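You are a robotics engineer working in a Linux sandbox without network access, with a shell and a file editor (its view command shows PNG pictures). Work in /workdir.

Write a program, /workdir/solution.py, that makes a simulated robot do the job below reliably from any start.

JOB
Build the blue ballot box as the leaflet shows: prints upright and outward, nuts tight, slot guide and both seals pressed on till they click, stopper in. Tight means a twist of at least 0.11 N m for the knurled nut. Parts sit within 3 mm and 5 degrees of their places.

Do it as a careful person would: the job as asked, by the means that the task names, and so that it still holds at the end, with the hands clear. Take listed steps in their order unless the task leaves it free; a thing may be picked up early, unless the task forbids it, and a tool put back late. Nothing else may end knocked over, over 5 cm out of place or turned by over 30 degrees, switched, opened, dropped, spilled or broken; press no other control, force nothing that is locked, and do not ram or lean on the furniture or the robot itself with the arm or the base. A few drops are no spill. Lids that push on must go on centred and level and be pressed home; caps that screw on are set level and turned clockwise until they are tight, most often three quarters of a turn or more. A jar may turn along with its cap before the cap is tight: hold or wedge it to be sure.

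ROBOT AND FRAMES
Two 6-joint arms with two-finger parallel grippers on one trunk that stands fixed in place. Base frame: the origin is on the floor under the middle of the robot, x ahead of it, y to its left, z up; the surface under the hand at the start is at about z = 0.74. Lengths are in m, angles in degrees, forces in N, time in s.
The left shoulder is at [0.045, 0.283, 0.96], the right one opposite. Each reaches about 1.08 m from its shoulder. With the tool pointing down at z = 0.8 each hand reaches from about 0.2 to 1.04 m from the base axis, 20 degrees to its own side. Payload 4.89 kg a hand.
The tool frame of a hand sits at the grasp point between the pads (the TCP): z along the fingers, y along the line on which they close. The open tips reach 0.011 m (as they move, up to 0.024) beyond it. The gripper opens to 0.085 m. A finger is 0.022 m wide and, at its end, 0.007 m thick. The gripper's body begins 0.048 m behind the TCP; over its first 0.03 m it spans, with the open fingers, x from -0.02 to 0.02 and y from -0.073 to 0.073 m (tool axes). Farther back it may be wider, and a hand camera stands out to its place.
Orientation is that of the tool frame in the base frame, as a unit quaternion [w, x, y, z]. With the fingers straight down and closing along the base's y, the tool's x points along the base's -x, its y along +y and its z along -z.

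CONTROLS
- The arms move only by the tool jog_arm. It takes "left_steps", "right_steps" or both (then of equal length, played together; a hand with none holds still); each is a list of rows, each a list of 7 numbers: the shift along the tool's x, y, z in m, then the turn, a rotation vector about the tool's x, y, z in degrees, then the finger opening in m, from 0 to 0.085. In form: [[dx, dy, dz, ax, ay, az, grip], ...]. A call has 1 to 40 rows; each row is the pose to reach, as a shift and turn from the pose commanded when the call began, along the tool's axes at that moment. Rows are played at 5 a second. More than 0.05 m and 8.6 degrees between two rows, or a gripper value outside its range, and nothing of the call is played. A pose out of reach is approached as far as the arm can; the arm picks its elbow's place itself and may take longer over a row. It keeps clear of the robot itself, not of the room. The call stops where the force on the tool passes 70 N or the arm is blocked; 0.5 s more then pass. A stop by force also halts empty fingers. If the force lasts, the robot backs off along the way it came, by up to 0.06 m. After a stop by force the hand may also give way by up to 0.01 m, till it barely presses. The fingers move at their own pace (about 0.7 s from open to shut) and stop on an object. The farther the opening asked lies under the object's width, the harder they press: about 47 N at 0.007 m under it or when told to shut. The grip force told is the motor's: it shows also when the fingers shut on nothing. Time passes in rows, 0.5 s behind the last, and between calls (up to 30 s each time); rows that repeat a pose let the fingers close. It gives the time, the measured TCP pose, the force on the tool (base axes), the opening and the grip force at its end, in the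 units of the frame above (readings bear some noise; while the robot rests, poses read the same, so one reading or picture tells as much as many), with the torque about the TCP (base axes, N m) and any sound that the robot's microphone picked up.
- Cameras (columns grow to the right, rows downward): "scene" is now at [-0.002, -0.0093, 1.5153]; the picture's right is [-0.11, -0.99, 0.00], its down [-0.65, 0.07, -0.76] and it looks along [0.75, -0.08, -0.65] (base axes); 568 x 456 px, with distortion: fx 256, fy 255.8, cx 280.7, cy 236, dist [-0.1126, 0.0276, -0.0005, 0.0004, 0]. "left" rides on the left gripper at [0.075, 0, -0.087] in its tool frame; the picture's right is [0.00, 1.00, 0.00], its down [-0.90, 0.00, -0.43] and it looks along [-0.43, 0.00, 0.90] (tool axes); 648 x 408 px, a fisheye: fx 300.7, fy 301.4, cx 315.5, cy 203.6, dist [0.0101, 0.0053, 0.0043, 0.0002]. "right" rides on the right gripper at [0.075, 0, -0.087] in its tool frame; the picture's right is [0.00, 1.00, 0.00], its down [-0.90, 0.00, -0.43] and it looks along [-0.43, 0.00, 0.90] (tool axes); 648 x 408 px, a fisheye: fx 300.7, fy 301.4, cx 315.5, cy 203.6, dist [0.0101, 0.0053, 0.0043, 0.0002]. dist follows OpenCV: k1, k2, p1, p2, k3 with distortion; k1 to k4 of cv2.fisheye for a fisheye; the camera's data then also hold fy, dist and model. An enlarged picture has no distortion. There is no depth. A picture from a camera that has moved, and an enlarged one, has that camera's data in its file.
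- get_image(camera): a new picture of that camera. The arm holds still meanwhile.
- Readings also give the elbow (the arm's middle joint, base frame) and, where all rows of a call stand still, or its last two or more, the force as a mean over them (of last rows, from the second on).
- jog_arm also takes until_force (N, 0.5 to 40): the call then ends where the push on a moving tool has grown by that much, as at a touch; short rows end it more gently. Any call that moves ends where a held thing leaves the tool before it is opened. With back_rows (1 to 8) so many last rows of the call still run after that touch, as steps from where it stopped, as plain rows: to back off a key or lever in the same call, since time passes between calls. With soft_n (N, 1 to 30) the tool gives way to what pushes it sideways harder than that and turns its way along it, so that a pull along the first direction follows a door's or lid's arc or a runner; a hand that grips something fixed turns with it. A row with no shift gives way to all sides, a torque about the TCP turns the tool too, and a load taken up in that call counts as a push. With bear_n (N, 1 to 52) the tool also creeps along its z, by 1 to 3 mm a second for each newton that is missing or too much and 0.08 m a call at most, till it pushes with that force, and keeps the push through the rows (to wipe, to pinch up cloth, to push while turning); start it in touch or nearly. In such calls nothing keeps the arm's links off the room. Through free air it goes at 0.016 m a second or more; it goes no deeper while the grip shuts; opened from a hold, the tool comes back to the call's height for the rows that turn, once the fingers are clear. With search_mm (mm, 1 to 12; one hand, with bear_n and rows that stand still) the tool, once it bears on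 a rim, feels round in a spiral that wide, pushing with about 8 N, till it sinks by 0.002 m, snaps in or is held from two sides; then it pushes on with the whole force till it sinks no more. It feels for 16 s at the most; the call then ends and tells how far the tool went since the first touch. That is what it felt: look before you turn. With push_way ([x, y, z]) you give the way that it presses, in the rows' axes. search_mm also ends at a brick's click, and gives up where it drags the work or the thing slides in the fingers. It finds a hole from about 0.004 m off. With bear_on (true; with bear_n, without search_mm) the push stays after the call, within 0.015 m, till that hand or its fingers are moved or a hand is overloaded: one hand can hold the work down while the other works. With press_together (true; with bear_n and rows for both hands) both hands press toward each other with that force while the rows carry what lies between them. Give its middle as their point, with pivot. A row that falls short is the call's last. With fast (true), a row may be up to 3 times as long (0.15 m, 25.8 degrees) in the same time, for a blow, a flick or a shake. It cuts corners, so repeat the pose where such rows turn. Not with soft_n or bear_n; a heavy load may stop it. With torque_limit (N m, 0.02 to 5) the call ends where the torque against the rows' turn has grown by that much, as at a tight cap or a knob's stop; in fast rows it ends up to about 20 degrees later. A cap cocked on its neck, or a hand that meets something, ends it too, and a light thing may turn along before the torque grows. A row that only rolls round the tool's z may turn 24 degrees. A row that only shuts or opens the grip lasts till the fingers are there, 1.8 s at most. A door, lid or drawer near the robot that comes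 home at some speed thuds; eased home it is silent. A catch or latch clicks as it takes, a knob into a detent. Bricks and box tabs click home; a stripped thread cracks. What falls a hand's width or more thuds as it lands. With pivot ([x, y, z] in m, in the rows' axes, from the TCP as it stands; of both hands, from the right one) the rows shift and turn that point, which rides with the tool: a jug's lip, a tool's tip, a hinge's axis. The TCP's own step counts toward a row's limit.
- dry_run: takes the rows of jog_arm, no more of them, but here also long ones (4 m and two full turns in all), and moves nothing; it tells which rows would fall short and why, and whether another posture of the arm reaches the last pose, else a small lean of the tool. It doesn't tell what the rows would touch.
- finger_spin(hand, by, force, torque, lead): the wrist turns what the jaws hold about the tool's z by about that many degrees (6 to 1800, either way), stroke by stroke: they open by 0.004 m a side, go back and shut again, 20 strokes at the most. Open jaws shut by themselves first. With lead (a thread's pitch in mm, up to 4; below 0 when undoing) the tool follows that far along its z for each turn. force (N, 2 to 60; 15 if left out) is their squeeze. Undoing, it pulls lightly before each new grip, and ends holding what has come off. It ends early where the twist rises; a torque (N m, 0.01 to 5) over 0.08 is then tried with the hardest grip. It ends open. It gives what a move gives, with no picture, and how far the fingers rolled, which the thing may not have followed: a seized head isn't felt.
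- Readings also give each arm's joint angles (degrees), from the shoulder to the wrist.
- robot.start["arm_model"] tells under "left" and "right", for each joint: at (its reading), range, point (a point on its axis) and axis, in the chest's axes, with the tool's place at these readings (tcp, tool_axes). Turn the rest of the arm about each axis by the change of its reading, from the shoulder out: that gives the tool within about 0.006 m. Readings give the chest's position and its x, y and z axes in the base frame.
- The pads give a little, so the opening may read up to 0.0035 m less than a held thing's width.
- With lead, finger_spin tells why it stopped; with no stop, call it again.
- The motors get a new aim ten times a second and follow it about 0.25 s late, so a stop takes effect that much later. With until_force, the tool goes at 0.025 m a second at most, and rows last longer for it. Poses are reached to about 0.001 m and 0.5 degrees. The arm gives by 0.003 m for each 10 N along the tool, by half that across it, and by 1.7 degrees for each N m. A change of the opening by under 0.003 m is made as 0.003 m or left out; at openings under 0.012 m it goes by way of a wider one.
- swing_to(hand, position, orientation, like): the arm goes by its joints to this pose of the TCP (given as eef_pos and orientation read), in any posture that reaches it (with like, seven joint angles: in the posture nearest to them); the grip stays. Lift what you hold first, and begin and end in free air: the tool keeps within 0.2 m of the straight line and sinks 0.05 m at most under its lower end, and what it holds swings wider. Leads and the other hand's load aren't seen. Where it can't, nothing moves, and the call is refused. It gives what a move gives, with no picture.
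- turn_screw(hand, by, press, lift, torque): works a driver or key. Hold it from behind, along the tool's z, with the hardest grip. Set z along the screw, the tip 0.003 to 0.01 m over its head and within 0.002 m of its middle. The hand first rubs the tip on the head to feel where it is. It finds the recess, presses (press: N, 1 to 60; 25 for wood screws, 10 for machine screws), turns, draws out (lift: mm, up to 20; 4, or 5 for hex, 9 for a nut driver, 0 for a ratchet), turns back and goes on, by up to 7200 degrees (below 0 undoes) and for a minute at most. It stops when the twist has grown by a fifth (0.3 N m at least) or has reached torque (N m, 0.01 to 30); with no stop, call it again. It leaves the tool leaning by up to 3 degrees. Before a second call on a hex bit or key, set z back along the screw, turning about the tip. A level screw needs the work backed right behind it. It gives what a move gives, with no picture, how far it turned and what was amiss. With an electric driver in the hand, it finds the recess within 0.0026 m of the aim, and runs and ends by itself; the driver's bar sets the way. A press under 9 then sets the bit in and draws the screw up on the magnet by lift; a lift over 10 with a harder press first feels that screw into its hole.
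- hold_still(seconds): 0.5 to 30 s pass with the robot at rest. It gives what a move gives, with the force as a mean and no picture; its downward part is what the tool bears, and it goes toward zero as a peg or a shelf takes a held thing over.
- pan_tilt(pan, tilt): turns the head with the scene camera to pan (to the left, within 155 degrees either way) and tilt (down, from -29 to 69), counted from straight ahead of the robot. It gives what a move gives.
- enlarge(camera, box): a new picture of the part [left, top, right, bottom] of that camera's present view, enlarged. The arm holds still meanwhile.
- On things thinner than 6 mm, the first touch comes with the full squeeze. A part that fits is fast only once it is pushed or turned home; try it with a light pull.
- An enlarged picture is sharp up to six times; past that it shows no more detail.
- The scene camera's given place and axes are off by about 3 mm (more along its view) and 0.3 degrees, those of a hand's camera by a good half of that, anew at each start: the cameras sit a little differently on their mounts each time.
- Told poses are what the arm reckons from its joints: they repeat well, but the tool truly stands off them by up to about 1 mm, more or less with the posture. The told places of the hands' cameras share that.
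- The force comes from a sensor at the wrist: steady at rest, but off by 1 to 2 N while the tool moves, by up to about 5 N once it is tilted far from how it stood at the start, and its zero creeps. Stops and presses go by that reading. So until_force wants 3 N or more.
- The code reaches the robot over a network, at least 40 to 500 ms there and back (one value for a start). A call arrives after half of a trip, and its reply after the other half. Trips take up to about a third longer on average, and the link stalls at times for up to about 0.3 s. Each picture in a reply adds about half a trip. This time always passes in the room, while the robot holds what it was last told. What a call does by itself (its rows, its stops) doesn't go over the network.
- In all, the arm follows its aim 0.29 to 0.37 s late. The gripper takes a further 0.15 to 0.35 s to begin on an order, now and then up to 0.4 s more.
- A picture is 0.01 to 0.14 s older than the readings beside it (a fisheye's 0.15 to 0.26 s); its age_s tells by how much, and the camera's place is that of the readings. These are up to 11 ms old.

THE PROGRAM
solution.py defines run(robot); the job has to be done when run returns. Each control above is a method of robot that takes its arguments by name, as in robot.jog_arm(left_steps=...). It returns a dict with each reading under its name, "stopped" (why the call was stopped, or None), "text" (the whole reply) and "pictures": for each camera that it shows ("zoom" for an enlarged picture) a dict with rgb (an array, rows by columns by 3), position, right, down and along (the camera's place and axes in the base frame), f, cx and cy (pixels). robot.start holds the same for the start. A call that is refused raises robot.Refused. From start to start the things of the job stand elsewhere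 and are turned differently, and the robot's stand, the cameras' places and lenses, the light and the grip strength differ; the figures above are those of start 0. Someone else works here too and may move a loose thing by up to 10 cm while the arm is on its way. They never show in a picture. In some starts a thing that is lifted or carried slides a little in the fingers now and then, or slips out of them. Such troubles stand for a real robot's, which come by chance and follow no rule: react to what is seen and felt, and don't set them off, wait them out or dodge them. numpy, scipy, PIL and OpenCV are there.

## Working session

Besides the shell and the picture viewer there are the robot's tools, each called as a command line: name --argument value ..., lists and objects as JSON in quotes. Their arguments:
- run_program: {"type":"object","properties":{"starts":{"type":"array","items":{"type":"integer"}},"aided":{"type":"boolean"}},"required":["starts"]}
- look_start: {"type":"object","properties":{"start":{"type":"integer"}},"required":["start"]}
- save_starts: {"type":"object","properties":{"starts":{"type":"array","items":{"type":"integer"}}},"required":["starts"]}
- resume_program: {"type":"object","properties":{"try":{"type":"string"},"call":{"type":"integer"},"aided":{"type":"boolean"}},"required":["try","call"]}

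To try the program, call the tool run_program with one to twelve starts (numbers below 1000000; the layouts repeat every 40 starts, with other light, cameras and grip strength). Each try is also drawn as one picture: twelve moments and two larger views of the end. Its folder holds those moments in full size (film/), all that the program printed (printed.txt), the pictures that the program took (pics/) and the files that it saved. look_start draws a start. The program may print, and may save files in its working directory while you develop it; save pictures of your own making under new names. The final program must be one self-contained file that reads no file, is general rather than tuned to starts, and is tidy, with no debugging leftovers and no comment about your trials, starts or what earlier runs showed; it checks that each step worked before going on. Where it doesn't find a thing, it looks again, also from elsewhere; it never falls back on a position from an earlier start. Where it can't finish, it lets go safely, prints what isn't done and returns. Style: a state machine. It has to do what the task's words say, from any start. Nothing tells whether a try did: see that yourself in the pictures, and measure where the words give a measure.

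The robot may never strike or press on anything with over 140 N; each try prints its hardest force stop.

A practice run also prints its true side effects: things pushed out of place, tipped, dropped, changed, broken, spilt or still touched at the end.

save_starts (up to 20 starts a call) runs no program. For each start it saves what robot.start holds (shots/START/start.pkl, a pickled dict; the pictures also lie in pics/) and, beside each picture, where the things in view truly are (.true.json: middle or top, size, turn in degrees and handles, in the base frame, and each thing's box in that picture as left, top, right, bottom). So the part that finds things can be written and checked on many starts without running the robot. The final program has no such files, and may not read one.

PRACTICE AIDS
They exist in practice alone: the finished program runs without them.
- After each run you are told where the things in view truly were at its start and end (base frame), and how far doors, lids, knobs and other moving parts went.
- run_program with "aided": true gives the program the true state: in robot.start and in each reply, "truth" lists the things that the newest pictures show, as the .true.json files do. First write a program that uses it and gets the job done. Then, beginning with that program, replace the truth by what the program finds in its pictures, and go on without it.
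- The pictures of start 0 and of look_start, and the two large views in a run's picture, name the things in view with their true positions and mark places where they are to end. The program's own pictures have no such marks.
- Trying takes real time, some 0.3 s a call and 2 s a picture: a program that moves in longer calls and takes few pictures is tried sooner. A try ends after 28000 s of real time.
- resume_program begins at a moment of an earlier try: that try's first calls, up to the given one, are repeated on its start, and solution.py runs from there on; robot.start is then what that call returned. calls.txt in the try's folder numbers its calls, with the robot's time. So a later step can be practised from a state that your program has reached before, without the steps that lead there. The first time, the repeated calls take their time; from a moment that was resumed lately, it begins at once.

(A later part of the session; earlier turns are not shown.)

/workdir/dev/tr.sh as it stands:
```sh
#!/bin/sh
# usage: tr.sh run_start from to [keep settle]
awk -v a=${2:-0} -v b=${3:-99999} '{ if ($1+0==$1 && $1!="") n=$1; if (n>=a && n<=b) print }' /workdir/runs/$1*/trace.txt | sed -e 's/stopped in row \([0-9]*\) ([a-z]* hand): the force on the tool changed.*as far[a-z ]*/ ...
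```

run_program --starts '[47,48,55,78,79,40,64,51,69,57,44,66]'

```text
start 47: the program ran to its end; ended at 1033 s after 396 calls; force stops 0; side effects: none; picture: runs/023_start47/film.png
truly, at the start (base frame, m): ballot box base middle [0.893, -0.092, 0.816], turned -85.0 degrees; corner post middle [0.696, 0.172, 0.805], turned -92.0 degrees; corner post middle [0.694, 0.116, 0.805], turned -92.0 degrees; corner post middle [0.692, 0.06, 0.805], turned -92.0 degrees; corner post middle [0.69, 0.004, 0.805], turned -92.0 degrees; window panel middle [0.811, 0.149, 0.803], turned -75.0 degrees; window panel middle [0.846, 0.159, 0.803], turned -75.0 degrees; printed panel middle [0.88, 0.168, 0.803], turned -75.0 degrees; printed panel middle [0.915, 0.178, 0.803], turned -75.0 degrees; ballot box top plate middle [0.955, -0.407, 0.76], turned 1.0 degrees; slot stopper middle [0.781, -0.455, 0.761], turned -70.0 degrees; slot guide middle [0.708, -0.156, 0.749], turned -43.0 degrees; knurled nut middle [0.691, -0.075, 0.747], turned -109.0 degrees; red seal middle [0.682, -0.526, 0.748], turned -150.0 degrees; knurled nut middle [0.734, -0.274, 0.747], turned -19.0 degrees; red seal middle [0.807, -0.357, 0.748], turned 143.0 degrees
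truly, at the end (base frame, m): ballot box base middle [0.797, -0.138, 0.816], turned -84.0 degrees; corner post middle [0.852, -0.042, 0.805], turned -83.0 degrees; corner post middle [0.742, -0.235, 0.805], turned -84.0 degrees; corner post middle [0.871, -0.221, 0.805], turned -84.0 degrees; corner post middle [0.723, -0.055, 0.805], turned -174.0 degrees; window panel middle [0.787, -0.049, 0.805], turned -174.0 degrees; window panel middle [0.807, -0.228, 0.805], turned -174.0 degrees; printed panel middle [0.862, -0.131, 0.805], turned 96.0 degrees; printed panel middle [0.732, -0.144, 0.805], turned -84.0 degrees; ballot box top plate middle [0.796, -0.138, 0.88], turned 96.0 degrees; slot stopper middle [0.781, -0.455, 0.761], turned -70.0 degrees; slot guide middle [0.666, -0.595, 0.749], turned -43.0 degrees; knurled nut middle [0.691, -0.075, 0.747], turned -109.0 degrees; red seal middle [0.682, -0.526, 0.748], turned -150.0 degrees; knurled nut middle [0.723, -0.056, 0.871], turned -128.0 degrees; red seal middle [0.807, -0.357, 0.748], turned 143.0 degrees
NUTS: the right hand can't get at the nut
NUTS: the right hand can't get at the nut
NUTS: the right hand can't get at the nut
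NUTS: the right hand can't get at the nut
NUTS: the right hand can't get at the nut
NUTS: the right hand can't get at the nut
Not done: 1 x nut, 2 x seal, 1 x guide, 1 x stopper
 396 1032.6 end wall 1664 cpu 176

start 48: the program ran to its end; ended at 430 s after 183 calls; force stops 0; side effects: none; picture: runs/023_start48/film.png
truly, at the start (base frame, m): ballot box base middle [0.784, -0.139, 0.816], turned -96.0 degrees; corner post middle [0.683, 0.232, 0.805], turned -89.0 degrees; corner post middle [0.683, 0.176, 0.805], turned -89.0 degrees; corner post middle [0.684, 0.12, 0.805], turned -89.0 degrees; corner post middle [0.685, 0.064, 0.805], turned -89.0 degrees; window panel middle [0.809, 0.08, 0.803], turned -91.0 degrees; window panel middle [0.845, 0.079, 0.803], turned -91.0 degrees; printed panel middle [0.881, 0.078, 0.803], turned -91.0 degrees; printed panel middle [0.917, 0.077, 0.803], turned -91.0 degrees; ballot box top plate middle [0.932, -0.428, 0.76], turned -96.0 degrees; slot stopper middle [0.635, -0.621, 0.754], turned -98.0 degrees; slot guide middle [0.711, -0.369, 0.749], turned -67.0 degrees; knurled nut middle [0.62, -0.245, 0.747], turned -106.0 degrees; red seal middle [0.644, -0.088, 0.748], turned 26.0 degrees; knurled nut middle [0.646, -0.52, 0.747], turned -170.0 degrees; red seal middle [0.623, -0.357, 0.748], turned 145.0 degrees
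truly, at the end (base frame, m): ballot box base middle [0.784, -0.138, 0.816], turned -96.0 degrees; corner post middle [0.859, -0.056, 0.805], turned -97.0 degrees; corner post middle [0.71, -0.22, 0.805], turned -96.0 degrees; corner post middle [0.839, -0.235, 0.805], turned -96.0 degrees; corner post middle [0.73, -0.042, 0.805], turned -96.0 degrees; window panel middle [0.794, -0.049, 0.805], turned 174.0 degrees; window panel middle [0.774, -0.227, 0.805], turned 173.0 degrees; printed panel middle [0.882, 0.085, 0.803], turned -91.0 degrees; printed panel middle [0.919, 0.077, 0.803], turned -91.0 degrees; ballot box top plate middle [0.932, -0.428, 0.76], turned -96.0 degrees; slot stopper middle [0.635, -0.621, 0.754], turned -98.0 degrees; slot guide middle [0.711, -0.369, 0.749], turned -67.0 degrees; knurled nut middle [0.62, -0.245, 0.747], turned -106.0 degrees; red seal middle [0.644, -0.088, 0.748], turned 26.0 degrees; knurled nut middle [0.646, -0.52, 0.747], turned -170.0 degrees; red seal middle [0.623, -0.357, 0.748], turned 145.0 degrees
PANELS: the printed has left the fingers
PANELS: the printed isn't where it was
PANELS: the printed isn't where it was
PANELS: the fingers missed the printed
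PANELS: the fingers missed the printed
PANELS: the fingers missed the printed
Not done: 2 x printed, 1 x top, 4 x nut, 2 x seal, 1 x guide, 1 x stopper
 183  429.8 end wall 709 cpu 89

start 55: the program ran to its end; ended at 1417 s after 607 calls; force stops 0; side effects: none; picture: runs/023_start55/film.png
truly, at the start (base frame, m): ballot box base middle [0.834, -0.135, 0.816], turned 110.0 degrees; corner post middle [0.653, 0.208, 0.805], turned -84.0 degrees; corner post middle [0.658, 0.152, 0.805], turned -84.0 degrees; corner post middle [0.664, 0.096, 0.805], turned -84.0 degrees; corner post middle [0.669, 0.041, 0.805], turned -84.0 degrees; window panel middle [0.829, 0.127, 0.803], turned -87.0 degrees; window panel middle [0.865, 0.129, 0.803], turned -87.0 degrees; printed panel middle [0.901, 0.131, 0.803], turned -87.0 degrees; printed panel middle [0.937, 0.133, 0.803], turned -87.0 degrees; ballot box top plate middle [0.88, -0.386, 0.76], turned -92.0 degrees; slot stopper middle [0.788, -0.526, 0.757], turned -175.0 degrees; slot guide middle [0.69, -0.364, 0.749], turned 20.0 degrees; knurled nut middle [0.666, -0.168, 0.747], turned -60.0 degrees; red seal middle [0.702, -0.569, 0.748], turned -164.0 degrees; knurled nut middle [0.652, -0.108, 0.747], turned 127.0 degrees; red seal middle [0.671, -0.298, 0.748], turned 11.0 degrees
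truly, at the end (base frame, m): ballot box base middle [0.809, -0.136, 0.816], turned 110.0 degrees; corner post middle [0.838, -0.029, 0.805], turned -70.0 degrees; corner post middle [0.779, -0.244, 0.805], turned -69.0 degrees; corner post middle [0.902, -0.198, 0.805], turned -69.0 degrees; corner post middle [0.716, -0.075, 0.805], turned -71.0 degrees; window panel middle [0.778, -0.052, 0.805], turned -160.0 degrees; window panel middle [0.841, -0.221, 0.805], turned -160.0 degrees; printed panel middle [0.869, -0.114, 0.805], turned 111.0 degrees; printed panel middle [0.747, -0.159, 0.805], turned -69.0 degrees; ballot box top plate middle [0.809, -0.136, 0.88], turned -69.0 degrees; slot stopper middle [0.779, -0.147, 0.883], turned 110.0 degrees; slot guide middle [0.779, -0.148, 0.867], turned -70.0 degrees; knurled nut middle [0.779, -0.243, 0.871], turned -100.0 degrees; red seal middle [0.901, -0.198, 0.89], turned -100.0 degrees; knurled nut middle [0.838, -0.029, 0.871], turned 113.0 degrees; red seal middle [0.716, -0.075, 0.89], turned 33.0 degrees
POSTS: the post has left the fingers
STOPPER: the stopper doesn't find its opening
The ballot box is built.
 607 1416.6 end wall 2074 cpu 212

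start 78: the program ran to its end; ended at 1334 s after 566 calls; force stops 0; side effects: none; picture: runs/023_start78/film.png
truly, at the start (base frame, m): ballot box base middle [0.833, -0.167, 0.816], turned 176.0 degrees; corner post middle [0.641, 0.178, 0.805], turned -83.0 degrees; corner post middle [0.648, 0.122, 0.805], turned -83.0 degrees; corner post middle [0.654, 0.066, 0.805], turned -83.0 degrees; corner post middle [0.661, 0.011, 0.805], turned -83.0 degrees; window panel middle [0.791, 0.087, 0.803], turned -63.0 degrees; window panel middle [0.823, 0.104, 0.803], turned -63.0 degrees; printed panel middle [0.855, 0.12, 0.803], turned -63.0 degrees; printed panel middle [0.887, 0.136, 0.803], turned -63.0 degrees; ballot box top plate middle [0.9, -0.448, 0.76], turned -86.0 degrees; slot stopper middle [0.717, -0.674, 0.749], turned -49.0 degrees; slot guide middle [0.744, -0.442, 0.749], turned -107.0 degrees; knurled nut middle [0.693, -0.333, 0.747], turned -53.0 degrees; red seal middle [0.662, -0.602, 0.748], turned 29.0 degrees; knurled nut middle [0.663, -0.179, 0.747], turned -60.0 degrees; red seal middle [0.64, -0.336, 0.748], turned 31.0 degrees
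truly, at the end (base frame, m): ballot box base middle [0.796, -0.192, 0.816], turned 156.0 degrees; corner post middle [0.739, -0.096, 0.805], turned -113.0 degrees; corner post middle [0.853, -0.287, 0.805], turned -113.0 degrees; corner post middle [0.904, -0.168, 0.805], turned -114.0 degrees; corner post middle [0.688, -0.216, 0.805], turned -115.0 degrees; window panel middle [0.714, -0.156, 0.805], turned -113.0 degrees; window panel middle [0.878, -0.227, 0.805], turned -113.0 degrees; printed panel middle [0.822, -0.132, 0.805], turned 157.0 degrees; printed panel middle [0.77, -0.253, 0.805], turned -23.0 degrees; ballot box top plate middle [0.795, -0.192, 0.88], turned -24.0 degrees; slot stopper middle [0.782, -0.221, 0.883], turned -24.0 degrees; slot guide middle [0.782, -0.222, 0.867], turned 156.0 degrees; knurled nut middle [0.904, -0.168, 0.871], turned -40.0 degrees; red seal middle [0.904, -0.168, 0.89], turned 51.0 degrees; knurled nut middle [0.852, -0.287, 0.871], turned -42.0 degrees; red seal middle [0.687, -0.216, 0.89], turned 53.0 degrees
STOPPER: the stopper doesn't find its opening
The ballot box is built.
 566 1334.0 end wall 2025 cpu 216

start 79: the program ran to its end; ended at 339 s after 129 calls; force stops 0; side effects: none; picture: runs/023_start79/film.png
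truly, at the start (base frame, m): ballot box base middle [0.85, -0.045, 0.816], turned 1.0 degrees; corner post middle [0.68, 0.27, 0.805], turned -92.0 degrees; corner post middle [0.678, 0.214, 0.805], turned -92.0 degrees; corner post middle [0.676, 0.158, 0.805], turned -92.0 degrees; corner post middle [0.674, 0.102, 0.805], turned -92.0 degrees; window panel middle [0.813, 0.183, 0.803], turned -113.0 degrees; window panel middle [0.846, 0.169, 0.803], turned -113.0 degrees; printed panel middle [0.88, 0.155, 0.803], turned -113.0 degrees; printed panel middle [0.913, 0.142, 0.803], turned -113.0 degrees; ballot box top plate middle [0.865, -0.435, 0.76], turned 93.0 degrees; slot stopper middle [0.771, -0.675, 0.754], turned -74.0 degrees; slot guide middle [0.726, -0.251, 0.749], turned 160.0 degrees; knurled nut middle [0.821, -0.197, 0.747], turned 31.0 degrees; red seal middle [0.633, -0.531, 0.748], turned 129.0 degrees; knurled nut middle [0.723, -0.369, 0.747], turned -94.0 degrees; red seal middle [0.608, -0.203, 0.748], turned 146.0 degrees
truly, at the end (base frame, m): ballot box base middle [0.737, -0.046, 0.816], turned -5.0 degrees; corner post middle [0.68, 0.27, 0.805], turned -92.0 degrees; corner post middle [0.678, 0.214, 0.805], turned -92.0 degrees; corner post middle [0.676, 0.158, 0.805], turned -92.0 degrees; corner post middle [0.741, 0.08, 0.795], turned 175.0 degrees; window panel middle [0.813, 0.183, 0.803], turned -113.0 degrees; window panel middle [0.846, 0.169, 0.803], turned -113.0 degrees; printed panel middle [0.88, 0.155, 0.803], turned -113.0 degrees; printed panel middle [0.913, 0.142, 0.803], turned -113.0 degrees; ballot box top plate middle [0.865, -0.435, 0.76], turned 93.0 degrees; slot stopper middle [0.771, -0.675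, 0.754], turned -74.0 degrees; slot guide middle [0.726, -0.251, 0.749], turned 160.0 degrees; knurled nut middle [0.821, -0.197, 0.747], turned 31.0 degrees; red seal middle [0.633, -0.531, 0.748], turned 129.0 degrees; knurled nut middle [0.723, -0.369, 0.747], turned -94.0 degrees; red seal middle [0.608, -0.203, 0.748], turned 146.0 degrees
POSTS: the post sticks on its way down
POSTS: the post sticks on its way down
POSTS: the post sticks on its way down
POSTS: the post sticks on its way down
POSTS: the post sticks on its way down
POSTS: the post sticks on its way down
Not done: 4 x post, 2 x window, 2 x printed, 1 x top, 4 x nut, 2 x seal, 1 x guide, 1 x stopper
 129  338.4 end wall 647 cpu 83

start 40: the program ran to its end; ended at 805 s after 329 calls; force stops 0; side effects: none; picture: runs/023_start40/film.png
truly, at the start (base frame, m): ballot box base middle [0.918, -0.116, 0.816], turned -83.0 degrees; corner post middle [0.698, 0.254, 0.805], turned -79.0 degrees; corner post middle [0.709, 0.199, 0.805], turned -79.0 degrees; corner post middle [0.719, 0.144, 0.805], turned -79.0 degrees; corner post middle [0.73, 0.089, 0.805], turned -79.0 degrees; window panel middle [0.865, 0.16, 0.803], turned -83.0 degrees; window panel middle [0.901, 0.164, 0.803], turned -83.0 degrees; printed panel middle [0.936, 0.168, 0.803], turned -83.0 degrees; printed panel middle [0.972, 0.172, 0.803], turned -83.0 degrees; ballot box top plate middle [0.971, -0.367, 0.76], turned 89.0 degrees; slot stopper middle [0.945, -0.511, 0.754], turned 1.0 degrees; slot guide middle [0.798, -0.396, 0.749], turned -167.0 degrees; knurled nut middle [0.768, -0.021, 0.747], turned -22.0 degrees; red seal middle [0.724, -0.271, 0.748], turned 46.0 degrees; knurled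 nut middle [0.838, -0.272, 0.747], turned 56.0 degrees; red seal middle [0.846, -0.533, 0.748], turned -142.0 degrees
truly, at the end (base frame, m): ballot box base middle [0.799, -0.129, 0.816], turned -83.0 degrees; corner post middle [0.185, 0.083, 0.057], turned 39.0 degrees; corner post middle [0.745, -0.226, 0.805], turned -83.0 degrees; corner post middle [0.874, -0.21, 0.805], turned -83.0 degrees; corner post middle [0.724, -0.047, 0.805], turned -83.0 degrees; window panel middle [0.865, 0.16, 0.803], turned -83.0 degrees; window panel middle [0.901, 0.164, 0.803], turned -83.0 degrees; printed panel middle [0.936, 0.168, 0.803], turned -83.0 degrees; printed panel middle [0.972, 0.172, 0.803], turned -83.0 degrees; ballot box top plate middle [0.971, -0.367, 0.76], turned 89.0 degrees; slot stopper middle [0.945, -0.511, 0.754], turned 1.0 degrees; slot guide middle [0.798, -0.396, 0.749], turned -167.0 degrees; knurled nut middle [0.691, 0.005, 0.747], turned -22.0 degrees; red seal middle [0.724, -0.271, 0.748], turned 46.0 degrees; knurled nut middle [0.838, -0.272, 0.747], turned 56.0 degrees; red seal middle [0.846, -0.533, 0.748], turned -142.0 degrees
POSTS: the post has left the fingers
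RECOVER: no post is to be seen
POSTS: no post is to be seen
POSTS: no post is to be seen
POSTS: no post is to be seen
POSTS: no post is to be seen
Not done: 1 x post, 2 x window, 2 x printed, 1 x top, 4 x nut, 2 x seal, 1 x guide, 1 x stopper
 329  804.6 end wall 1253 cpu 294

start 64: the program ran to its end; ended at 153 s after 61 calls; force stops 0; side effects: bu seal1 is still touched; picture: runs/023_start64/film.png
truly, at the start (base frame, m): ballot box base middle [0.856, -0.128, 0.816], turned 88.0 degrees; corner post middle [0.678, 0.062, 0.805], turned -77.0 degrees; corner post middle [0.691, 0.007, 0.805], turned -77.0 degrees; corner post middle [0.704, -0.047, 0.805], turned -77.0 degrees; corner post middle [0.717, -0.102, 0.805], turned -77.0 degrees; window panel middle [0.834, 0.119, 0.803], turned -84.0 degrees; window panel middle [0.87, 0.122, 0.803], turned -84.0 degrees; printed panel middle [0.906, 0.126, 0.803], turned -84.0 degrees; printed panel middle [0.942, 0.129, 0.803], turned -84.0 degrees; ballot box top plate middle [0.867, -0.455, 0.76], turned -90.0 degrees; slot stopper middle [0.669, -0.574, 0.754], turned -27.0 degrees; slot guide middle [0.852, -0.624, 0.749], turned -5.0 degrees; knurled nut middle [0.702, -0.236, 0.747], turned -45.0 degrees; red seal middle [0.647, -0.402, 0.748], turned -11.0 degrees; knurled nut middle [0.656, -0.197, 0.747], turned 56.0 degrees; red seal middle [0.729, -0.318, 0.748], turned -17.0 degrees
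truly, at the end (base frame, m): ballot box base middle [0.856, -0.128, 0.816], turned 88.0 degrees; corner post middle [0.678, 0.062, 0.805], turned -77.0 degrees; corner post middle [0.691, 0.007, 0.805], turned -77.0 degrees; corner post middle [0.704, -0.047, 0.805], turned -77.0 degrees; corner post middle [0.717, -0.102, 0.805], turned -77.0 degrees; window panel middle [0.834, 0.119, 0.803], turned -84.0 degrees; window panel middle [0.87, 0.122, 0.803], turned -84.0 degrees; printed panel middle [0.906, 0.126, 0.803], turned -84.0 degrees; printed panel middle [0.942, 0.129, 0.803], turned -84.0 degrees; ballot box top plate middle [0.867, -0.455, 0.76], turned -90.0 degrees; slot stopper middle [0.669, -0.574, 0.754], turned -27.0 degrees; slot guide middle [0.852, -0.624, 0.749], turned -5.0 degrees; knurled nut middle [0.702, -0.236, 0.747], turned -45.0 degrees; red seal middle [0.647, -0.402, 0.748], turned -11.0 degrees; knurled nut middle [0.656, -0.197, 0.747], turned 56.0 degrees; red seal middle [0.456, -0.5, 1.072], turned -24.0 degrees
MAKE_ROOM: the seal can't be made out in the fingers
MAKE_ROOM: the seal can't be made out in the fingers
MAKE_ROOM: the seal can't be made out in the fingers
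MAKE_ROOM: the seal can't be made out in the fingers
MAKE_ROOM: the seal can't be made out in the fingers
MAKE_ROOM: the seal can't be made out in the fingers
the seal can't be made out in the fingers
Not done: 4 x post, 2 x window, 2 x printed, 1 x top, 4 x nut, 2 x seal, 1 x guide, 1 x stopper
  61  153.4 end wall 486 cpu 82

start 51: the program ran to its end; ended at 1545 s after 558 calls; force stops 0; side effects: none; picture: runs/023_start51/film.png
truly, at the start (base frame, m): ballot box base middle [0.829, -0.257, 0.816], turned 85.0 degrees; corner post middle [0.69, 0.119, 0.805], turned -95.0 degrees; corner post middle [0.686, 0.064, 0.805], turned -95.0 degrees; corner post middle [0.681, 0.008, 0.805], turned -95.0 degrees; corner post middle [0.677, -0.048, 0.805], turned -95.0 degrees; window panel middle [0.806, 0.034, 0.803], turned -117.0 degrees; window panel middle [0.839, 0.018, 0.803], turned -117.0 degrees; printed panel middle [0.871, 0.001, 0.803], turned -117.0 degrees; printed panel middle [0.903, -0.015, 0.803], turned -117.0 degrees; ballot box top plate middle [0.932, -0.644, 0.76], turned 98.0 degrees; slot stopper middle [0.672, -0.658, 0.754], turned -55.0 degrees; slot guide middle [0.763, -0.463, 0.749], turned 20.0 degrees; knurled nut middle [0.703, -0.396, 0.747], turned -42.0 degrees; red seal middle [0.661, -0.363, 0.748], turned 162.0 degrees; knurled nut middle [0.697, -0.205, 0.747], turned 72.0 degrees; red seal middle [0.663, -0.414, 0.748], turned -106.0 degrees
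truly, at the end (base frame, m): ballot box base middle [0.829, -0.258, 0.816], turned 85.0 degrees; corner post middle [0.901, -0.174, 0.805], turned -94.0 degrees; corner post middle [0.757, -0.342, 0.805], turned -96.0 degrees; corner post middle [0.887, -0.354, 0.805], turned -95.0 degrees; corner post middle [0.772, -0.163, 0.805], turned -95.0 degrees; window panel middle [0.837, -0.168, 0.805], turned 175.0 degrees; window panel middle [0.822, -0.348, 0.805], turned 175.0 degrees; printed panel middle [0.895, -0.264, 0.805], turned 85.0 degrees; printed panel middle [0.764, -0.253, 0.805], turned -95.0 degrees; ballot box top plate middle [0.83, -0.258, 0.88], turned -95.0 degrees; slot stopper middle [0.799, -0.256, 0.883], turned 86.0 degrees; slot guide middle [0.799, -0.255, 0.867], turned 85.0 degrees; knurled nut middle [0.772, -0.163, 0.871], turned -67.0 degrees; red seal middle [0.887, -0.353, 0.89], turned 157.0 degrees; knurled nut middle [0.757, -0.342, 0.871], turned 42.0 degrees; red seal middle [0.772, -0.163, 0.89], turned -65.0 degrees
NUTS: the fingers missed the nut
The ballot box is built.
 558 1544.7 end wall 2165 cpu 204

start 69: the program ran to its end; ended at 1202 s after 477 calls; force stops 0; side effects: none; picture: runs/023_start69/film.png
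truly, at the start (base frame, m): ballot box base middle [0.876, -0.065, 0.816], turned -175.0 degrees; corner post middle [0.647, 0.221, 0.805], turned -72.0 degrees; corner post middle [0.664, 0.167, 0.805], turned -72.0 degrees; corner post middle [0.68, 0.114, 0.805], turned -72.0 degrees; corner post middle [0.697, 0.06, 0.805], turned -72.0 degrees; window panel middle [0.834, 0.201, 0.803], turned -111.0 degrees; window panel middle [0.868, 0.188, 0.803], turned -111.0 degrees; printed panel middle [0.901, 0.175, 0.803], turned -111.0 degrees; printed panel middle [0.935, 0.162, 0.803], turned -111.0 degrees; ballot box top plate middle [0.896, -0.447, 0.76], turned -87.0 degrees; slot stopper middle [0.713, -0.335, 0.754], turned 163.0 degrees; slot guide middle [0.667, -0.13, 0.749], turned 22.0 degrees; knurled nut middle [0.635, -0.366, 0.747], turned -90.0 degrees; red seal middle [0.741, -0.194, 0.748], turned 16.0 degrees; knurled nut middle [0.812, -0.293, 0.747], turned -95.0 degrees; red seal middle [0.755, -0.683, 0.748], turned -51.0 degrees
truly, at the end (base frame, m): ballot box base middle [0.76, -0.088, 0.816], turned 171.0 degrees; corner post middle [0.839, -0.166, 0.805], turned 172.0 degrees; corner post middle [0.682, -0.01, 0.805], turned -102.0 degrees; corner post middle [0.662, -0.139, 0.805], turned -98.0 degrees; corner post middle [0.86, -0.038, 0.805], turned 171.0 degrees; window panel middle [0.849, -0.102, 0.805], turned -99.0 degrees; window panel middle [0.672, -0.075, 0.805], turned -99.0 degrees; printed panel middle [0.75, -0.152, 0.805], turned -9.0 degrees; printed panel middle [0.771, -0.024, 0.805], turned 171.0 degrees; ballot box top plate middle [0.76, -0.088, 0.88], turned -9.0 degrees; slot stopper middle [0.713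, -0.335, 0.754], turned 163.0 degrees; slot guide middle [0.917, -0.244, 0.749], turned 23.0 degrees; knurled nut middle [0.635, -0.366, 0.747], turned -90.0 degrees; red seal middle [0.741, -0.194, 0.748], turned 16.0 degrees; knurled nut middle [0.682, -0.01, 0.871], turned -80.0 degrees; red seal middle [0.755, -0.683, 0.748], turned -51.0 degrees
POSTS: the post has left the fingers
PANELS: the window sticks on its way down
NUTS: the right hand can't get at the nut
NUTS: the right hand can't get at the nut
NUTS: the right hand can't get at the nut
NUTS: the right hand can't get at the nut
NUTS: the right hand can't get at the nut
NUTS: the right hand can't get at the nut
Not done: 1 x nut, 2 x seal, 1 x guide, 1 x stopper
 477 1201.5 end wall 1813 cpu 225

start 57: the program ran to its end; ended at 975 s after 415 calls; force stops 0; side effects: none; picture: runs/023_start57/film.png
truly, at the start (base frame, m): ballot box base middle [0.787, -0.167, 0.816], turned -93.0 degrees; corner post middle [0.71, 0.19, 0.805], turned -95.0 degrees; corner post middle [0.705, 0.134, 0.805], turned -95.0 degrees; corner post middle [0.701, 0.079, 0.805], turned -95.0 degrees; corner post middle [0.696, 0.023, 0.805], turned -95.0 degrees; window panel middle [0.782, 0.055, 0.803], turned -92.0 degrees; window panel middle [0.818, 0.054, 0.803], turned -92.0 degrees; printed panel middle [0.854, 0.052, 0.803], turned -92.0 degrees; printed panel middle [0.89, 0.051, 0.803], turned -92.0 degrees; ballot box top plate middle [0.9, -0.403, 0.76], turned -87.0 degrees; slot stopper middle [0.718, -0.543, 0.761], turned -63.0 degrees; slot guide middle [0.737, -0.375, 0.749], turned 69.0 degrees; knurled nut middle [0.631, -0.366, 0.747], turned 171.0 degrees; red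 seal middle [0.712, -0.653, 0.748], turned 112.0 degrees; knurled nut middle [0.929, -0.194, 0.747], turned -70.0 degrees; red seal middle [0.755, -0.644, 0.748], turned -34.0 degrees
truly, at the end (base frame, m): ballot box base middle [0.785, -0.17, 0.816], turned -92.0 degrees; corner post middle [0.854, -0.082, 0.805], turned -90.0 degrees; corner post middle [0.717, -0.257, 0.805], turned -91.0 degrees; corner post middle [0.846, -0.262, 0.805], turned -93.0 degrees; corner post middle [0.724, -0.077, 0.805], turned -90.0 degrees; window panel middle [0.79, -0.08, 0.805], turned 178.0 degrees; window panel middle [0.782, -0.26, 0.805], turned 178.0 degrees; printed panel middle [0.851, -0.172, 0.805], turned 87.0 degrees; printed panel middle [0.72, -0.168, 0.805], turned -93.0 degrees; ballot box top plate middle [0.785, -0.169, 0.88], turned 88.0 degrees; slot stopper middle [0.718, -0.543, 0.761], turned -63.0 degrees; slot guide middle [0.737, -0.375, 0.749], turned 69.0 degrees; knurled nut middle [0.631, -0.366, 0.747], turned 171.0 degrees; red seal middle [0.712, -0.653, 0.748], turned 112.0 degrees; knurled nut middle [0.717, -0.257, 0.871], turned 38.0 degrees; red seal middle [0.755, -0.644, 0.748], turned -34.0 degrees
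POSTS: the post sticks on its way down
NUTS: the right hand can't get at the nut
NUTS: the right hand can't get at the nut
NUTS: the right hand can't get at the nut
NUTS: the right hand can't get at the nut
NUTS: the right hand can't get at the nut
NUTS: the right hand can't get at the nut
Not done: 1 x nut, 2 x seal, 1 x guide, 1 x stopper
 415  974.5 end wall 1620 cpu 165

start 44: the program ran to its end; ended at 1280 s after 545 calls; force stops 0; side effects: none; picture: runs/023_start44/film.png
truly, at the start (base frame, m): ballot box base middle [0.873, -0.125, 0.816], turned -82.0 degrees; corner post middle [0.692, 0.155, 0.805], turned -97.0 degrees; corner post middle [0.685, 0.1, 0.805], turned -97.0 degrees; corner post middle [0.678, 0.044, 0.805], turned -97.0 degrees; corner post middle [0.672, -0.011, 0.805], turned -97.0 degrees; window panel middle [0.789, 0.162, 0.803], turned -109.0 degrees; window panel middle [0.823, 0.151, 0.803], turned -109.0 degrees; printed panel middle [0.857, 0.139, 0.803], turned -109.0 degrees; printed panel middle [0.891, 0.128, 0.803], turned -109.0 degrees; ballot box top plate middle [0.991, -0.499, 0.76], turned 112.0 degrees; slot stopper middle [0.805, -0.429, 0.754], turned -66.0 degrees; slot guide middle [0.735, -0.285, 0.749], turned 8.0 degrees; knurled nut middle [0.682, -0.492, 0.747], turned 166.0 degrees; red seal middle [0.832, -0.279, 0.748], turned 150.0 degrees; knurled nut middle [0.628, -0.35, 0.747], turned 24.0 degrees; red seal middle [0.626, -0.606, 0.748], turned 108.0 degrees
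truly, at the end (base frame, m): ballot box base middle [0.801, -0.135, 0.816], turned -82.0 degrees; corner post middle [0.852, -0.037, 0.805], turned -81.0 degrees; corner post middle [0.749, -0.234, 0.805], turned -80.0 degrees; corner post middle [0.878, -0.215, 0.805], turned -82.0 degrees; corner post middle [0.723, -0.055, 0.805], turned -82.0 degrees; window panel middle [0.788, -0.046, 0.805], turned -172.0 degrees; window panel middle [0.814, -0.225, 0.805], turned -172.0 degrees; printed panel middle [0.866, -0.126, 0.805], turned 98.0 degrees; printed panel middle [0.736, -0.145, 0.805], turned -82.0 degrees; ballot box top plate middle [0.8, -0.135, 0.88], turned -82.0 degrees; slot stopper middle [0.769, -0.14, 0.882], turned 98.0 degrees; slot guide middle [0.769, -0.14, 0.867], turned 98.0 degrees; knurled nut middle [0.878, -0.215, 0.871], turned 161.0 degrees; red seal middle [0.878, -0.215, 0.89], turned 65.0 degrees; knurled nut middle [0.724, -0.056, 0.871], turned 9.0 degrees; red seal middle [0.724, -0.056, 0.89], turned 162.0 degrees
STOPPER: the stopper has left the fingers
The ballot box is built.
 545 1279.7 end wall 1942 cpu 212

start 66: the program ran to its end; ended at 595 s after 231 calls; force stops 0; side effects: none; picture: runs/023_start66/film.png
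truly, at the start (base frame, m): ballot box base middle [0.914, -0.117, 0.816], turned -158.0 degrees; corner post middle [0.748, 0.234, 0.805], turned -97.0 degrees; corner post middle [0.741, 0.178, 0.805], turned -97.0 degrees; corner post middle [0.735, 0.122, 0.805], turned -97.0 degrees; corner post middle [0.728, 0.067, 0.805], turned -97.0 degrees; window panel middle [0.866, 0.135, 0.803], turned -80.0 degrees; window panel middle [0.902, 0.141, 0.803], turned -80.0 degrees; printed panel middle [0.937, 0.147, 0.803], turned -80.0 degrees; printed panel middle [0.973, 0.153, 0.803], turned -80.0 degrees; ballot box top plate middle [0.966, -0.373, 0.76], turned -87.0 degrees; slot stopper middle [0.677, -0.503, 0.754], turned 79.0 degrees; slot guide middle [0.807, -0.34, 0.749], turned -61.0 degrees; knurled nut middle [0.659, -0.134, 0.747], turned 62.0 degrees; red seal middle [0.715, -0.424, 0.748], turned 27.0 degrees; knurled nut middle [0.692, -0.317, 0.747], turned 21.0 degrees; red seal middle [0.792, -0.599, 0.748], turned 92.0 degrees
truly, at the end (base frame, m): ballot box base middle [0.802, -0.179, 0.816], turned -158.0 degrees; corner post middle [0.91, -0.205, 0.805], turned -154.0 degrees; corner post middle [0.695, -0.154, 0.805], turned -68.0 degrees; corner post middle [0.744, -0.273, 0.805], turned -68.0 degrees; corner post middle [0.861, -0.085, 0.805], turned -70.0 degrees; window panel middle [0.885, -0.145, 0.805], turned 112.0 degrees; window panel middle [0.9, 0.146, 0.803], turned -80.0 degrees; printed panel middle [0.937, 0.147, 0.803], turned -80.0 degrees; printed panel middle [0.973, 0.153, 0.803], turned -80.0 degrees; ballot box top plate middle [0.966, -0.373, 0.76], turned -87.0 degrees; slot stopper middle [0.677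, -0.503, 0.754], turned 79.0 degrees; slot guide middle [0.807, -0.34, 0.749], turned -61.0 degrees; knurled nut middle [0.791, -0.02, 0.747], turned 62.0 degrees; red seal middle [0.715, -0.424, 0.748], turned 27.0 degrees; knurled nut middle [0.692, -0.317, 0.747], turned 21.0 degrees; red seal middle [0.792, -0.599, 0.748], turned 92.0 degrees
MAKE_ROOM: the base has been moved
MAKE_ROOM: the base has been moved
MAKE_ROOM: the fingers missed the base
PANELS: the window has left the fingers
PANELS: the fingers missed the window
PANELS: the fingers missed the window
PANELS: the fingers missed the window
PANELS: the fingers missed the window
PANELS: the fingers missed the window
Not done: 1 x window, 2 x printed, 1 x top, 4 x nut, 2 x seal, 1 x guide, 1 x stopper
 231  594.9 end wall 859 cpu 120
```

```bash
cd /workdir; cp -r dev bak/c4; for s in 48 55 40 69 44 66; do echo "=== $s"; grep -n -B7 -A1 "has left the fingers" runs/023_start$s/trace.txt | sed -e 's/  */ /g' | cut -c1-170; done
```

```text
=== 48
95- 147 330.9 see v41 window [] [-0. 0.6 -0.1] [-0.1 0. -0.3]
96- 147 330.9 == RACK wall 642 cpu 82
97- 147 330.9 == PANELS wall 642 cpu 82
98- 147 330.9 take left printed at 0.8810 0.0779 0.7480 yaw -91.45 lean 0.00 tilt 40
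99- 149 333.9 see v42 printed [0.97] [ 1.8 0.3 -0.1] [-0. -0.1 0. ]
100- 151 340.0 take -> gap 0.0033
101- 152 341.8 ! left row 6 (left hand): the held thing left the tool [ 1.7 -1.5 1.2] z 0.8975 gap 0.0
102: 152 341.8 TROUBLE the printed has left the fingers | check_load < arrive < shift < pick < pass_panel < fit < fit_next < step
103- 152 341.8 == RECOVER wall 651 cpu 82
=== 55
60- 78 193.9 insert -> [-0.1 -0.2 -0.1] [-0.1 0.3 0.1] f [-1.4 0.1 0.5]
61- 81 197.5 see v25 post [0.92] [ 0.1 -0.1 0. ] [ 0.1 0.1 -0.1]
62- 81 197.5 == POSTS wall 491 cpu 72
63- 81 197.5 take right post at 0.6526 0.2077 0.7500 yaw 5.42 lean 0.05 tilt 0
64- 83 203.0 see v26 post [0.92] [-0.2 0.2 0. ] [0.1 0. 0.2]
65- 85 210.6 take -> gap 0.0221
66- 86 212.3 ! right row 6 (right hand): the held thing left the tool [-0.7 -0.4 -0.8] z 0.9027 gap 0.0
67: 86 212.3 TROUBLE the post has left the fingers | check_load < arrive < shift < pick < fit < fit_next < step
68- 86 212.3 == RECOVER wall 504 cpu 74
=== 40
68- 91 223.3 insert -> [ 0.7 0.4 -0.2] [-0.2 -0.1 -0.2] f [ 0.3 -0.4 1.6]
69- 94 226.9 see v27 post [0.94] [ 0.4 0.3 -0.5] [-0. 0. -0.2]
70- 94 226.9 == POSTS wall 552 cpu 89
71- 94 226.9 take right post at 0.6986 0.2524 0.7500 yaw 10.96 lean 0.09 tilt 10
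72- 97 233.7 see v28 post [0.94] [-0.4 0.5 0. ] [-0.1 0. -0.2]
73- 99 240.9 take -> gap 0.0220
74- 101 244.7 ! right heard: thud; row 4 (right hand): the held thing left the tool [ 0.5 0.6 -0.3] z 1.0189 gap 0.0
75: 101 244.7 TROUBLE the post has left the fingers | check_load < arrive < travel < go < align < fit < fit_next < step
76- 101 244.7 == RECOVER wall 567 cpu 91
=== 69
72- 94 231.0 take right post at 0.6469 0.2206 0.7500 yaw 17.63 lean 0.00 tilt 0
73- 96 235.3 see v28 post [0.93] [ 0.1 -0.5 0.2] [ 0.1 0. -0.2]
74- 98 243.0 take -> gap 0.0221
75- 101 250.1 see v29 base [0.89] [-0.4 0.2 0.4] [ 0. -0. -0.]
76- 102 250.1 see v30 other [0.9] [-0.5 0.3 0.1] [ 0.1 0.1 -0.5]
77- 104 255.9 settle -> [-0.1 -0.4 -0.7] [-0. 0.1 -0.1]
78- 106 263.7 ! right row 20 (right hand): touch [-1. 0.2 2.6] z 0.8844 gap 0.0043
79: 106 263.7 TROUBLE the post has left the fingers | check_load < sink < insert < fit < fit_next < step
80- 106 263.7 == RECOVER wall 540 cpu 77
=== 44
289- 504 1200.3 press_home -> ['heard: snap']
290- 504 1200.3 == GUIDE wall 1865 cpu 202
291- 504 1200.3 == STOPPER wall 1865 cpu 202
292- 504 1200.3 take right stopper at 0.8049 -0.4281 0.7400 yaw 114.22 lean 0.00 tilt 0
293- 507 1207.1 see v132 stopper [0.89] [ 0.8 -1.3 -0.2] [ 0. 0.7 -0.1]
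294- 509 1213.5 take -> gap 0.0120
295- 511 1216.9 ! right row 5 (right hand): the held thing left the tool [-0.1 -0.7 -0.9] z 0.9389 gap 0.0
296: 511 1216.9 TROUBLE the stopper has left the fingers | check_load < arrive < travel < go < align < fit < fit_next < step
297- 511 1216.9 == RECOVER wall 1876 cpu 203
=== 66
152- 186 469.8 see v48 window [] [0.4 0. 0.1] [-0. 0. -0.1]
153- 186 469.8 == RACK wall 777 cpu 112
154- 186 469.8 == PANELS wall 777 cpu 112
155- 186 469.8 take left window at 0.9021 0.1401 0.7480 yaw -80.44 lean 0.00 tilt 40
156- 188 473.8 see v49 window [0.86] [-0.8 -0.2 0.2] [ 0. 0.1 -0.1]
157- 190 480.8 take -> gap 0.0029
158- 191 482.5 ! left row 6 (left hand): the held thing left the tool [ 1.8 -2. -0.2] z 0.8959 gap 0.0
159: 191 482.5 TROUBLE the window has left the fingers | check_load < arrive < shift < pick < pass_panel < fit < fit_next < step
160- 191 482.5 == RECOVER wall 786 cpu 113
```

```bash
cd /workdir; dev/tr.sh 023_start79 0 75; echo ======; dev/tr.sh 023_start64 24 45
```

```text
 0 0.0 == SURVEY wall 0 cpu 0
 3 4.5 calibrate -> left 0.90 [0.4 -1.2 -1.8] [-0.1 -0. 0.1]
 13 20.3 calibrate -> right 0.91 [1.5 2.1 -2.6] [-0.1 -0. 0. ]
 24 34.9 survey -> edge 0.591 missing []
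 base 0.8498 -0.0452 0.7400 yaw 1.08 lean 0.00
 top 0.8640 -0.4349 0.7400 yaw 92.84 lean 0.00
 rack 0.8632 0.1617 0.7400 yaw -112.60 lean 0.00
 post 0.6761 0.1580 0.7498 yaw -2.13 lean 0.08
 post 0.6741 0.1020 0.7498 yaw -2.26 lean 0.06
 post 0.6801 0.2700 0.7500 yaw -1.98 lean 0.08
 post 0.6782 0.2140 0.7500 yaw -1.89 lean 0.10
 guide 0.7255 -0.2511 0.7405 yaw 159.71 lean 0.01
 stopper 0.7697 -0.6751 0.7400 yaw 106.14 lean 0.00
 stand 0.7371 -0.4972 0.7401 yaw 89.98 lean 0.01
 seal 0.6072 -0.2029 0.7403 yaw 90.00 lean 0.00
 seal 0.6317 -0.5310 0.7403 yaw 89.99 lean 0.00
 nut 0.6522 -0.4074 0.7400 yaw 0.00 lean 0.00
 nut 0.8197 -0.1973 0.7400 yaw -0.00 lean 0.01
 nut 0.7221 -0.3685 0.7400 yaw -0.00 lean 0.00
 nut 0.6963 -0.1036 0.7401 yaw 0.00 lean 0.00
 window 0.8133 0.1824 0.7480 yaw -112.60 lean 0.00
 window 0.8465 0.1686 0.7480 yaw -112.60 lean 0.00
 printed 0.8798 0.1548 0.7480 yaw -112.60 lean 0.00
 printed 0.9130 0.1409 0.7480 yaw -112.60 lean 0.00
 holder 0.6714 0.1853 0.7400 yaw 87.91 lean 0.05
 24 34.9 == MAKE_ROOM wall 312 cpu 47
 24 34.9 take right nut at 0.6963 -0.1036 0.7401 yaw 0.00 lean 0.00 tilt 9
 26 68.0 see v12 nut [0.79, 0.79] [0.7 0.6 0.2] [0. 0. -0.]
 28 76.0 take -> gap 0.0197
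 29 77.9 set_down 0.7410 -0.1950 0.7400 yaw 0.00 lean 0.00
 31 81.0 see v13 other [0.86] [-0.3 0.1 0.4] [0.2 0.5 0. ]
 33 86.7 ! right row 9 (right hand): touch [-0.7 0.7 -0.5] z 0.7700 gap 0.0197
 35 90.4 == MAKE_ROOM wall 356 cpu 52
 35 90.4 slide base [-120. 0. 0.] [0. 0. -5.]
 35 90.4 take right base at 0.8498 -0.0452 0.7400 yaw 1.08 lean 0.00 tilt 10
 37 94.6 see v14 base [0.93] [-0.8 0.2 0.3] [0. 0.1 -0.3]
 39 101.6 take -> gap 0.0041
 44 112.4 see v15 base [0.91] [4.4 -0.5 0.4] [0.1 0.2 -0.3]
 44 112.4 slide -> [6.5 -0.4 -0.4] [0. -0. -1.]
 44 112.4 == MAKE_ROOM wall 378 cpu 54
 44 112.4 == POSTS wall 379 cpu 54
 44 112.4 take right post at 0.6741 0.1020 0.7498 yaw -2.26 lean 0.06 tilt 10
 46 118.2 see v16 post [0.76, 0.91] [0.1 -0.5 1.4] [-0.2 -0.1 0.1]
 48 127.7 take -> gap 0.0220
 52 135.9 see v17 base [0.77, 0.77] [0.2 -0.6 0.3] [-0.1 0. 0.3]
 53 135.9 see v18 other [0.91] [0.1 -0.4 0.6] [0.5 -0.1 0.1]
 59 155.7 ! right row 14 (right hand): touch [-0.3 -0.1 -0.1] z 0.8613 gap 0.022
 60 158.4 ! right row 7 (right hand): touch [-0.2 0. -0.2] z 0.8613 gap 0.022
 61 160.6 TROUBLE the post sticks on its way down | insert < fit < fit_next < step
 61 160.6 == RECOVER wall 436 cpu 62
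 62 164.8 == POSTS wall 441 cpu 62
 64 166.9 see v19 base [0.78, 0.78] [-0.1 -0.1 0.2] [-0.1 0.1 -0. ]
 65 166.9 see v20 other [0.92] [-0.2 0.3 0.1] [-0.1 -0. -0.1]
 70 185.4 ! right row 14 (right hand): touch [-0.8 0.4 -0.1] z 0.8614 gap 0.022
 71 188.0 ! right row 7 (right hand): touch [-0.9 0.3 0.3] z 0.8614 gap 0.022
 72 190.3 TROUBLE the post sticks on its way down | insert < fit < fit_next < step
 72 190.3 == RECOVER wall 476 cpu 65
 73 194.3 == POSTS wall 480 cpu 65
 75 196.2 see v21 base [0.77, 0.76] [-0.2 -0.2 0.2] [-0.1 0. -0.1]
======
 24 28.9 survey -> edge 0.592 missing []
 base 0.8569 -0.1281 0.7400 yaw 88.44 lean 0.00
 top 0.8678 -0.4544 0.7400 yaw -90.21 lean 0.00
 rack 0.8880 0.1239 0.7400 yaw -84.20 lean 0.00
 post 0.6913 0.0072 0.7498 yaw 13.93 lean 0.29
 post 0.7167 -0.1017 0.7498 yaw 13.27 lean 0.10
 post 0.7040 -0.0474 0.7501 yaw 13.46 lean 0.11
 post 0.6779 0.0622 0.7500 yaw 12.77 lean 0.09
 guide 0.8524 -0.6239 0.7399 yaw 174.52 lean 0.00
 stopper 0.6697 -0.5735 0.7400 yaw 152.95 lean 0.00
 stand 0.7388 -0.5470 0.7398 yaw 89.98 lean 0.02
 seal 0.6469 -0.4023 0.7400 yaw -180.00 lean 0.00
 seal 0.7293 -0.3184 0.7399 yaw 90.01 lean 0.00
 nut 0.6562 -0.1967 0.7400 yaw -0.00 lean 0.00
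 nut 0.7909 -0.3142 0.7400 yaw 0.00 lean 0.01
 nut 0.7023 -0.2359 0.7400 yaw -0.00 lean 0.00
 nut 0.6786 -0.3041 0.7399 yaw -0.00 lean 0.00
 window 0.8343 0.1184 0.7480 yaw -84.20 lean 0.00
 window 0.8701 0.1220 0.7480 yaw -84.20 lean 0.00
 printed 0.9059 0.1257 0.7480 yaw -84.20 lean 0.00
 printed 0.9417 0.1293 0.7480 yaw -84.20 lean 0.00
 holder 0.6918 -0.0215 0.7400 yaw -76.56 lean 0.06
 24 28.9 == MAKE_ROOM wall 319 cpu 52
 24 28.9 take right nut at 0.7909 -0.3142 0.7400 yaw 0.00 lean 0.01 tilt 0
 26 61.4 see v12 nut [0.88] [0.1 -0.4 -0.7] [0. 0. 0.]
 28 67.6 take -> gap 0.0185
 29 69.4 set_down 0.7170 -0.4200 0.7400 yaw 0.00 lean 0.00
 31 71.3 see v13 other [0.82, 0.81] [-0.1 -0.2 0.5] [0.2 -0.3 0. ]
 33 77.3 ! right row 10 (right hand): touch [0.1 0.6 0.8] z 0.7677 gap 0.0185
 35 80.8 == MAKE_ROOM wall 372 cpu 60
 35 80.8 take right seal at 0.7293 -0.3184 0.7399 yaw 90.01 lean 0.00 tilt 0
 37 85.9 see v14 seal [] [-0.1 -0.2 0.3] [0. -0.1 0. ]
 39 91.2 take -> gap 0.0157
 40 92.9 set_down 0.6420 -0.2450 0.7400 yaw 90.01 lean 0.00
 42 95.4 see v15 other [0.11, 0.12, 0.16] NONE
 42 95.4 TROUBLE the seal can't be made out in the fingers | measure_load < own_look < set_down < put_aside < make_room < step
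 42 95.4 == RECOVER wall 393 cpu 65
 43 101.5 == MAKE_ROOM wall 399 cpu 65
 43 101.5 set_down 0.6420 -0.2450 0.7400 yaw 90.01 lean 0.00
 45 104.5 see v16 other [0.11, 0.1, 0.22] NONE
 45 104.5 TROUBLE the seal can't be made out in the fingers | measure_load < own_look < set_down < put_away < make_room < step
 45 104.5 == RECOVER wall 407 cpu 68
```

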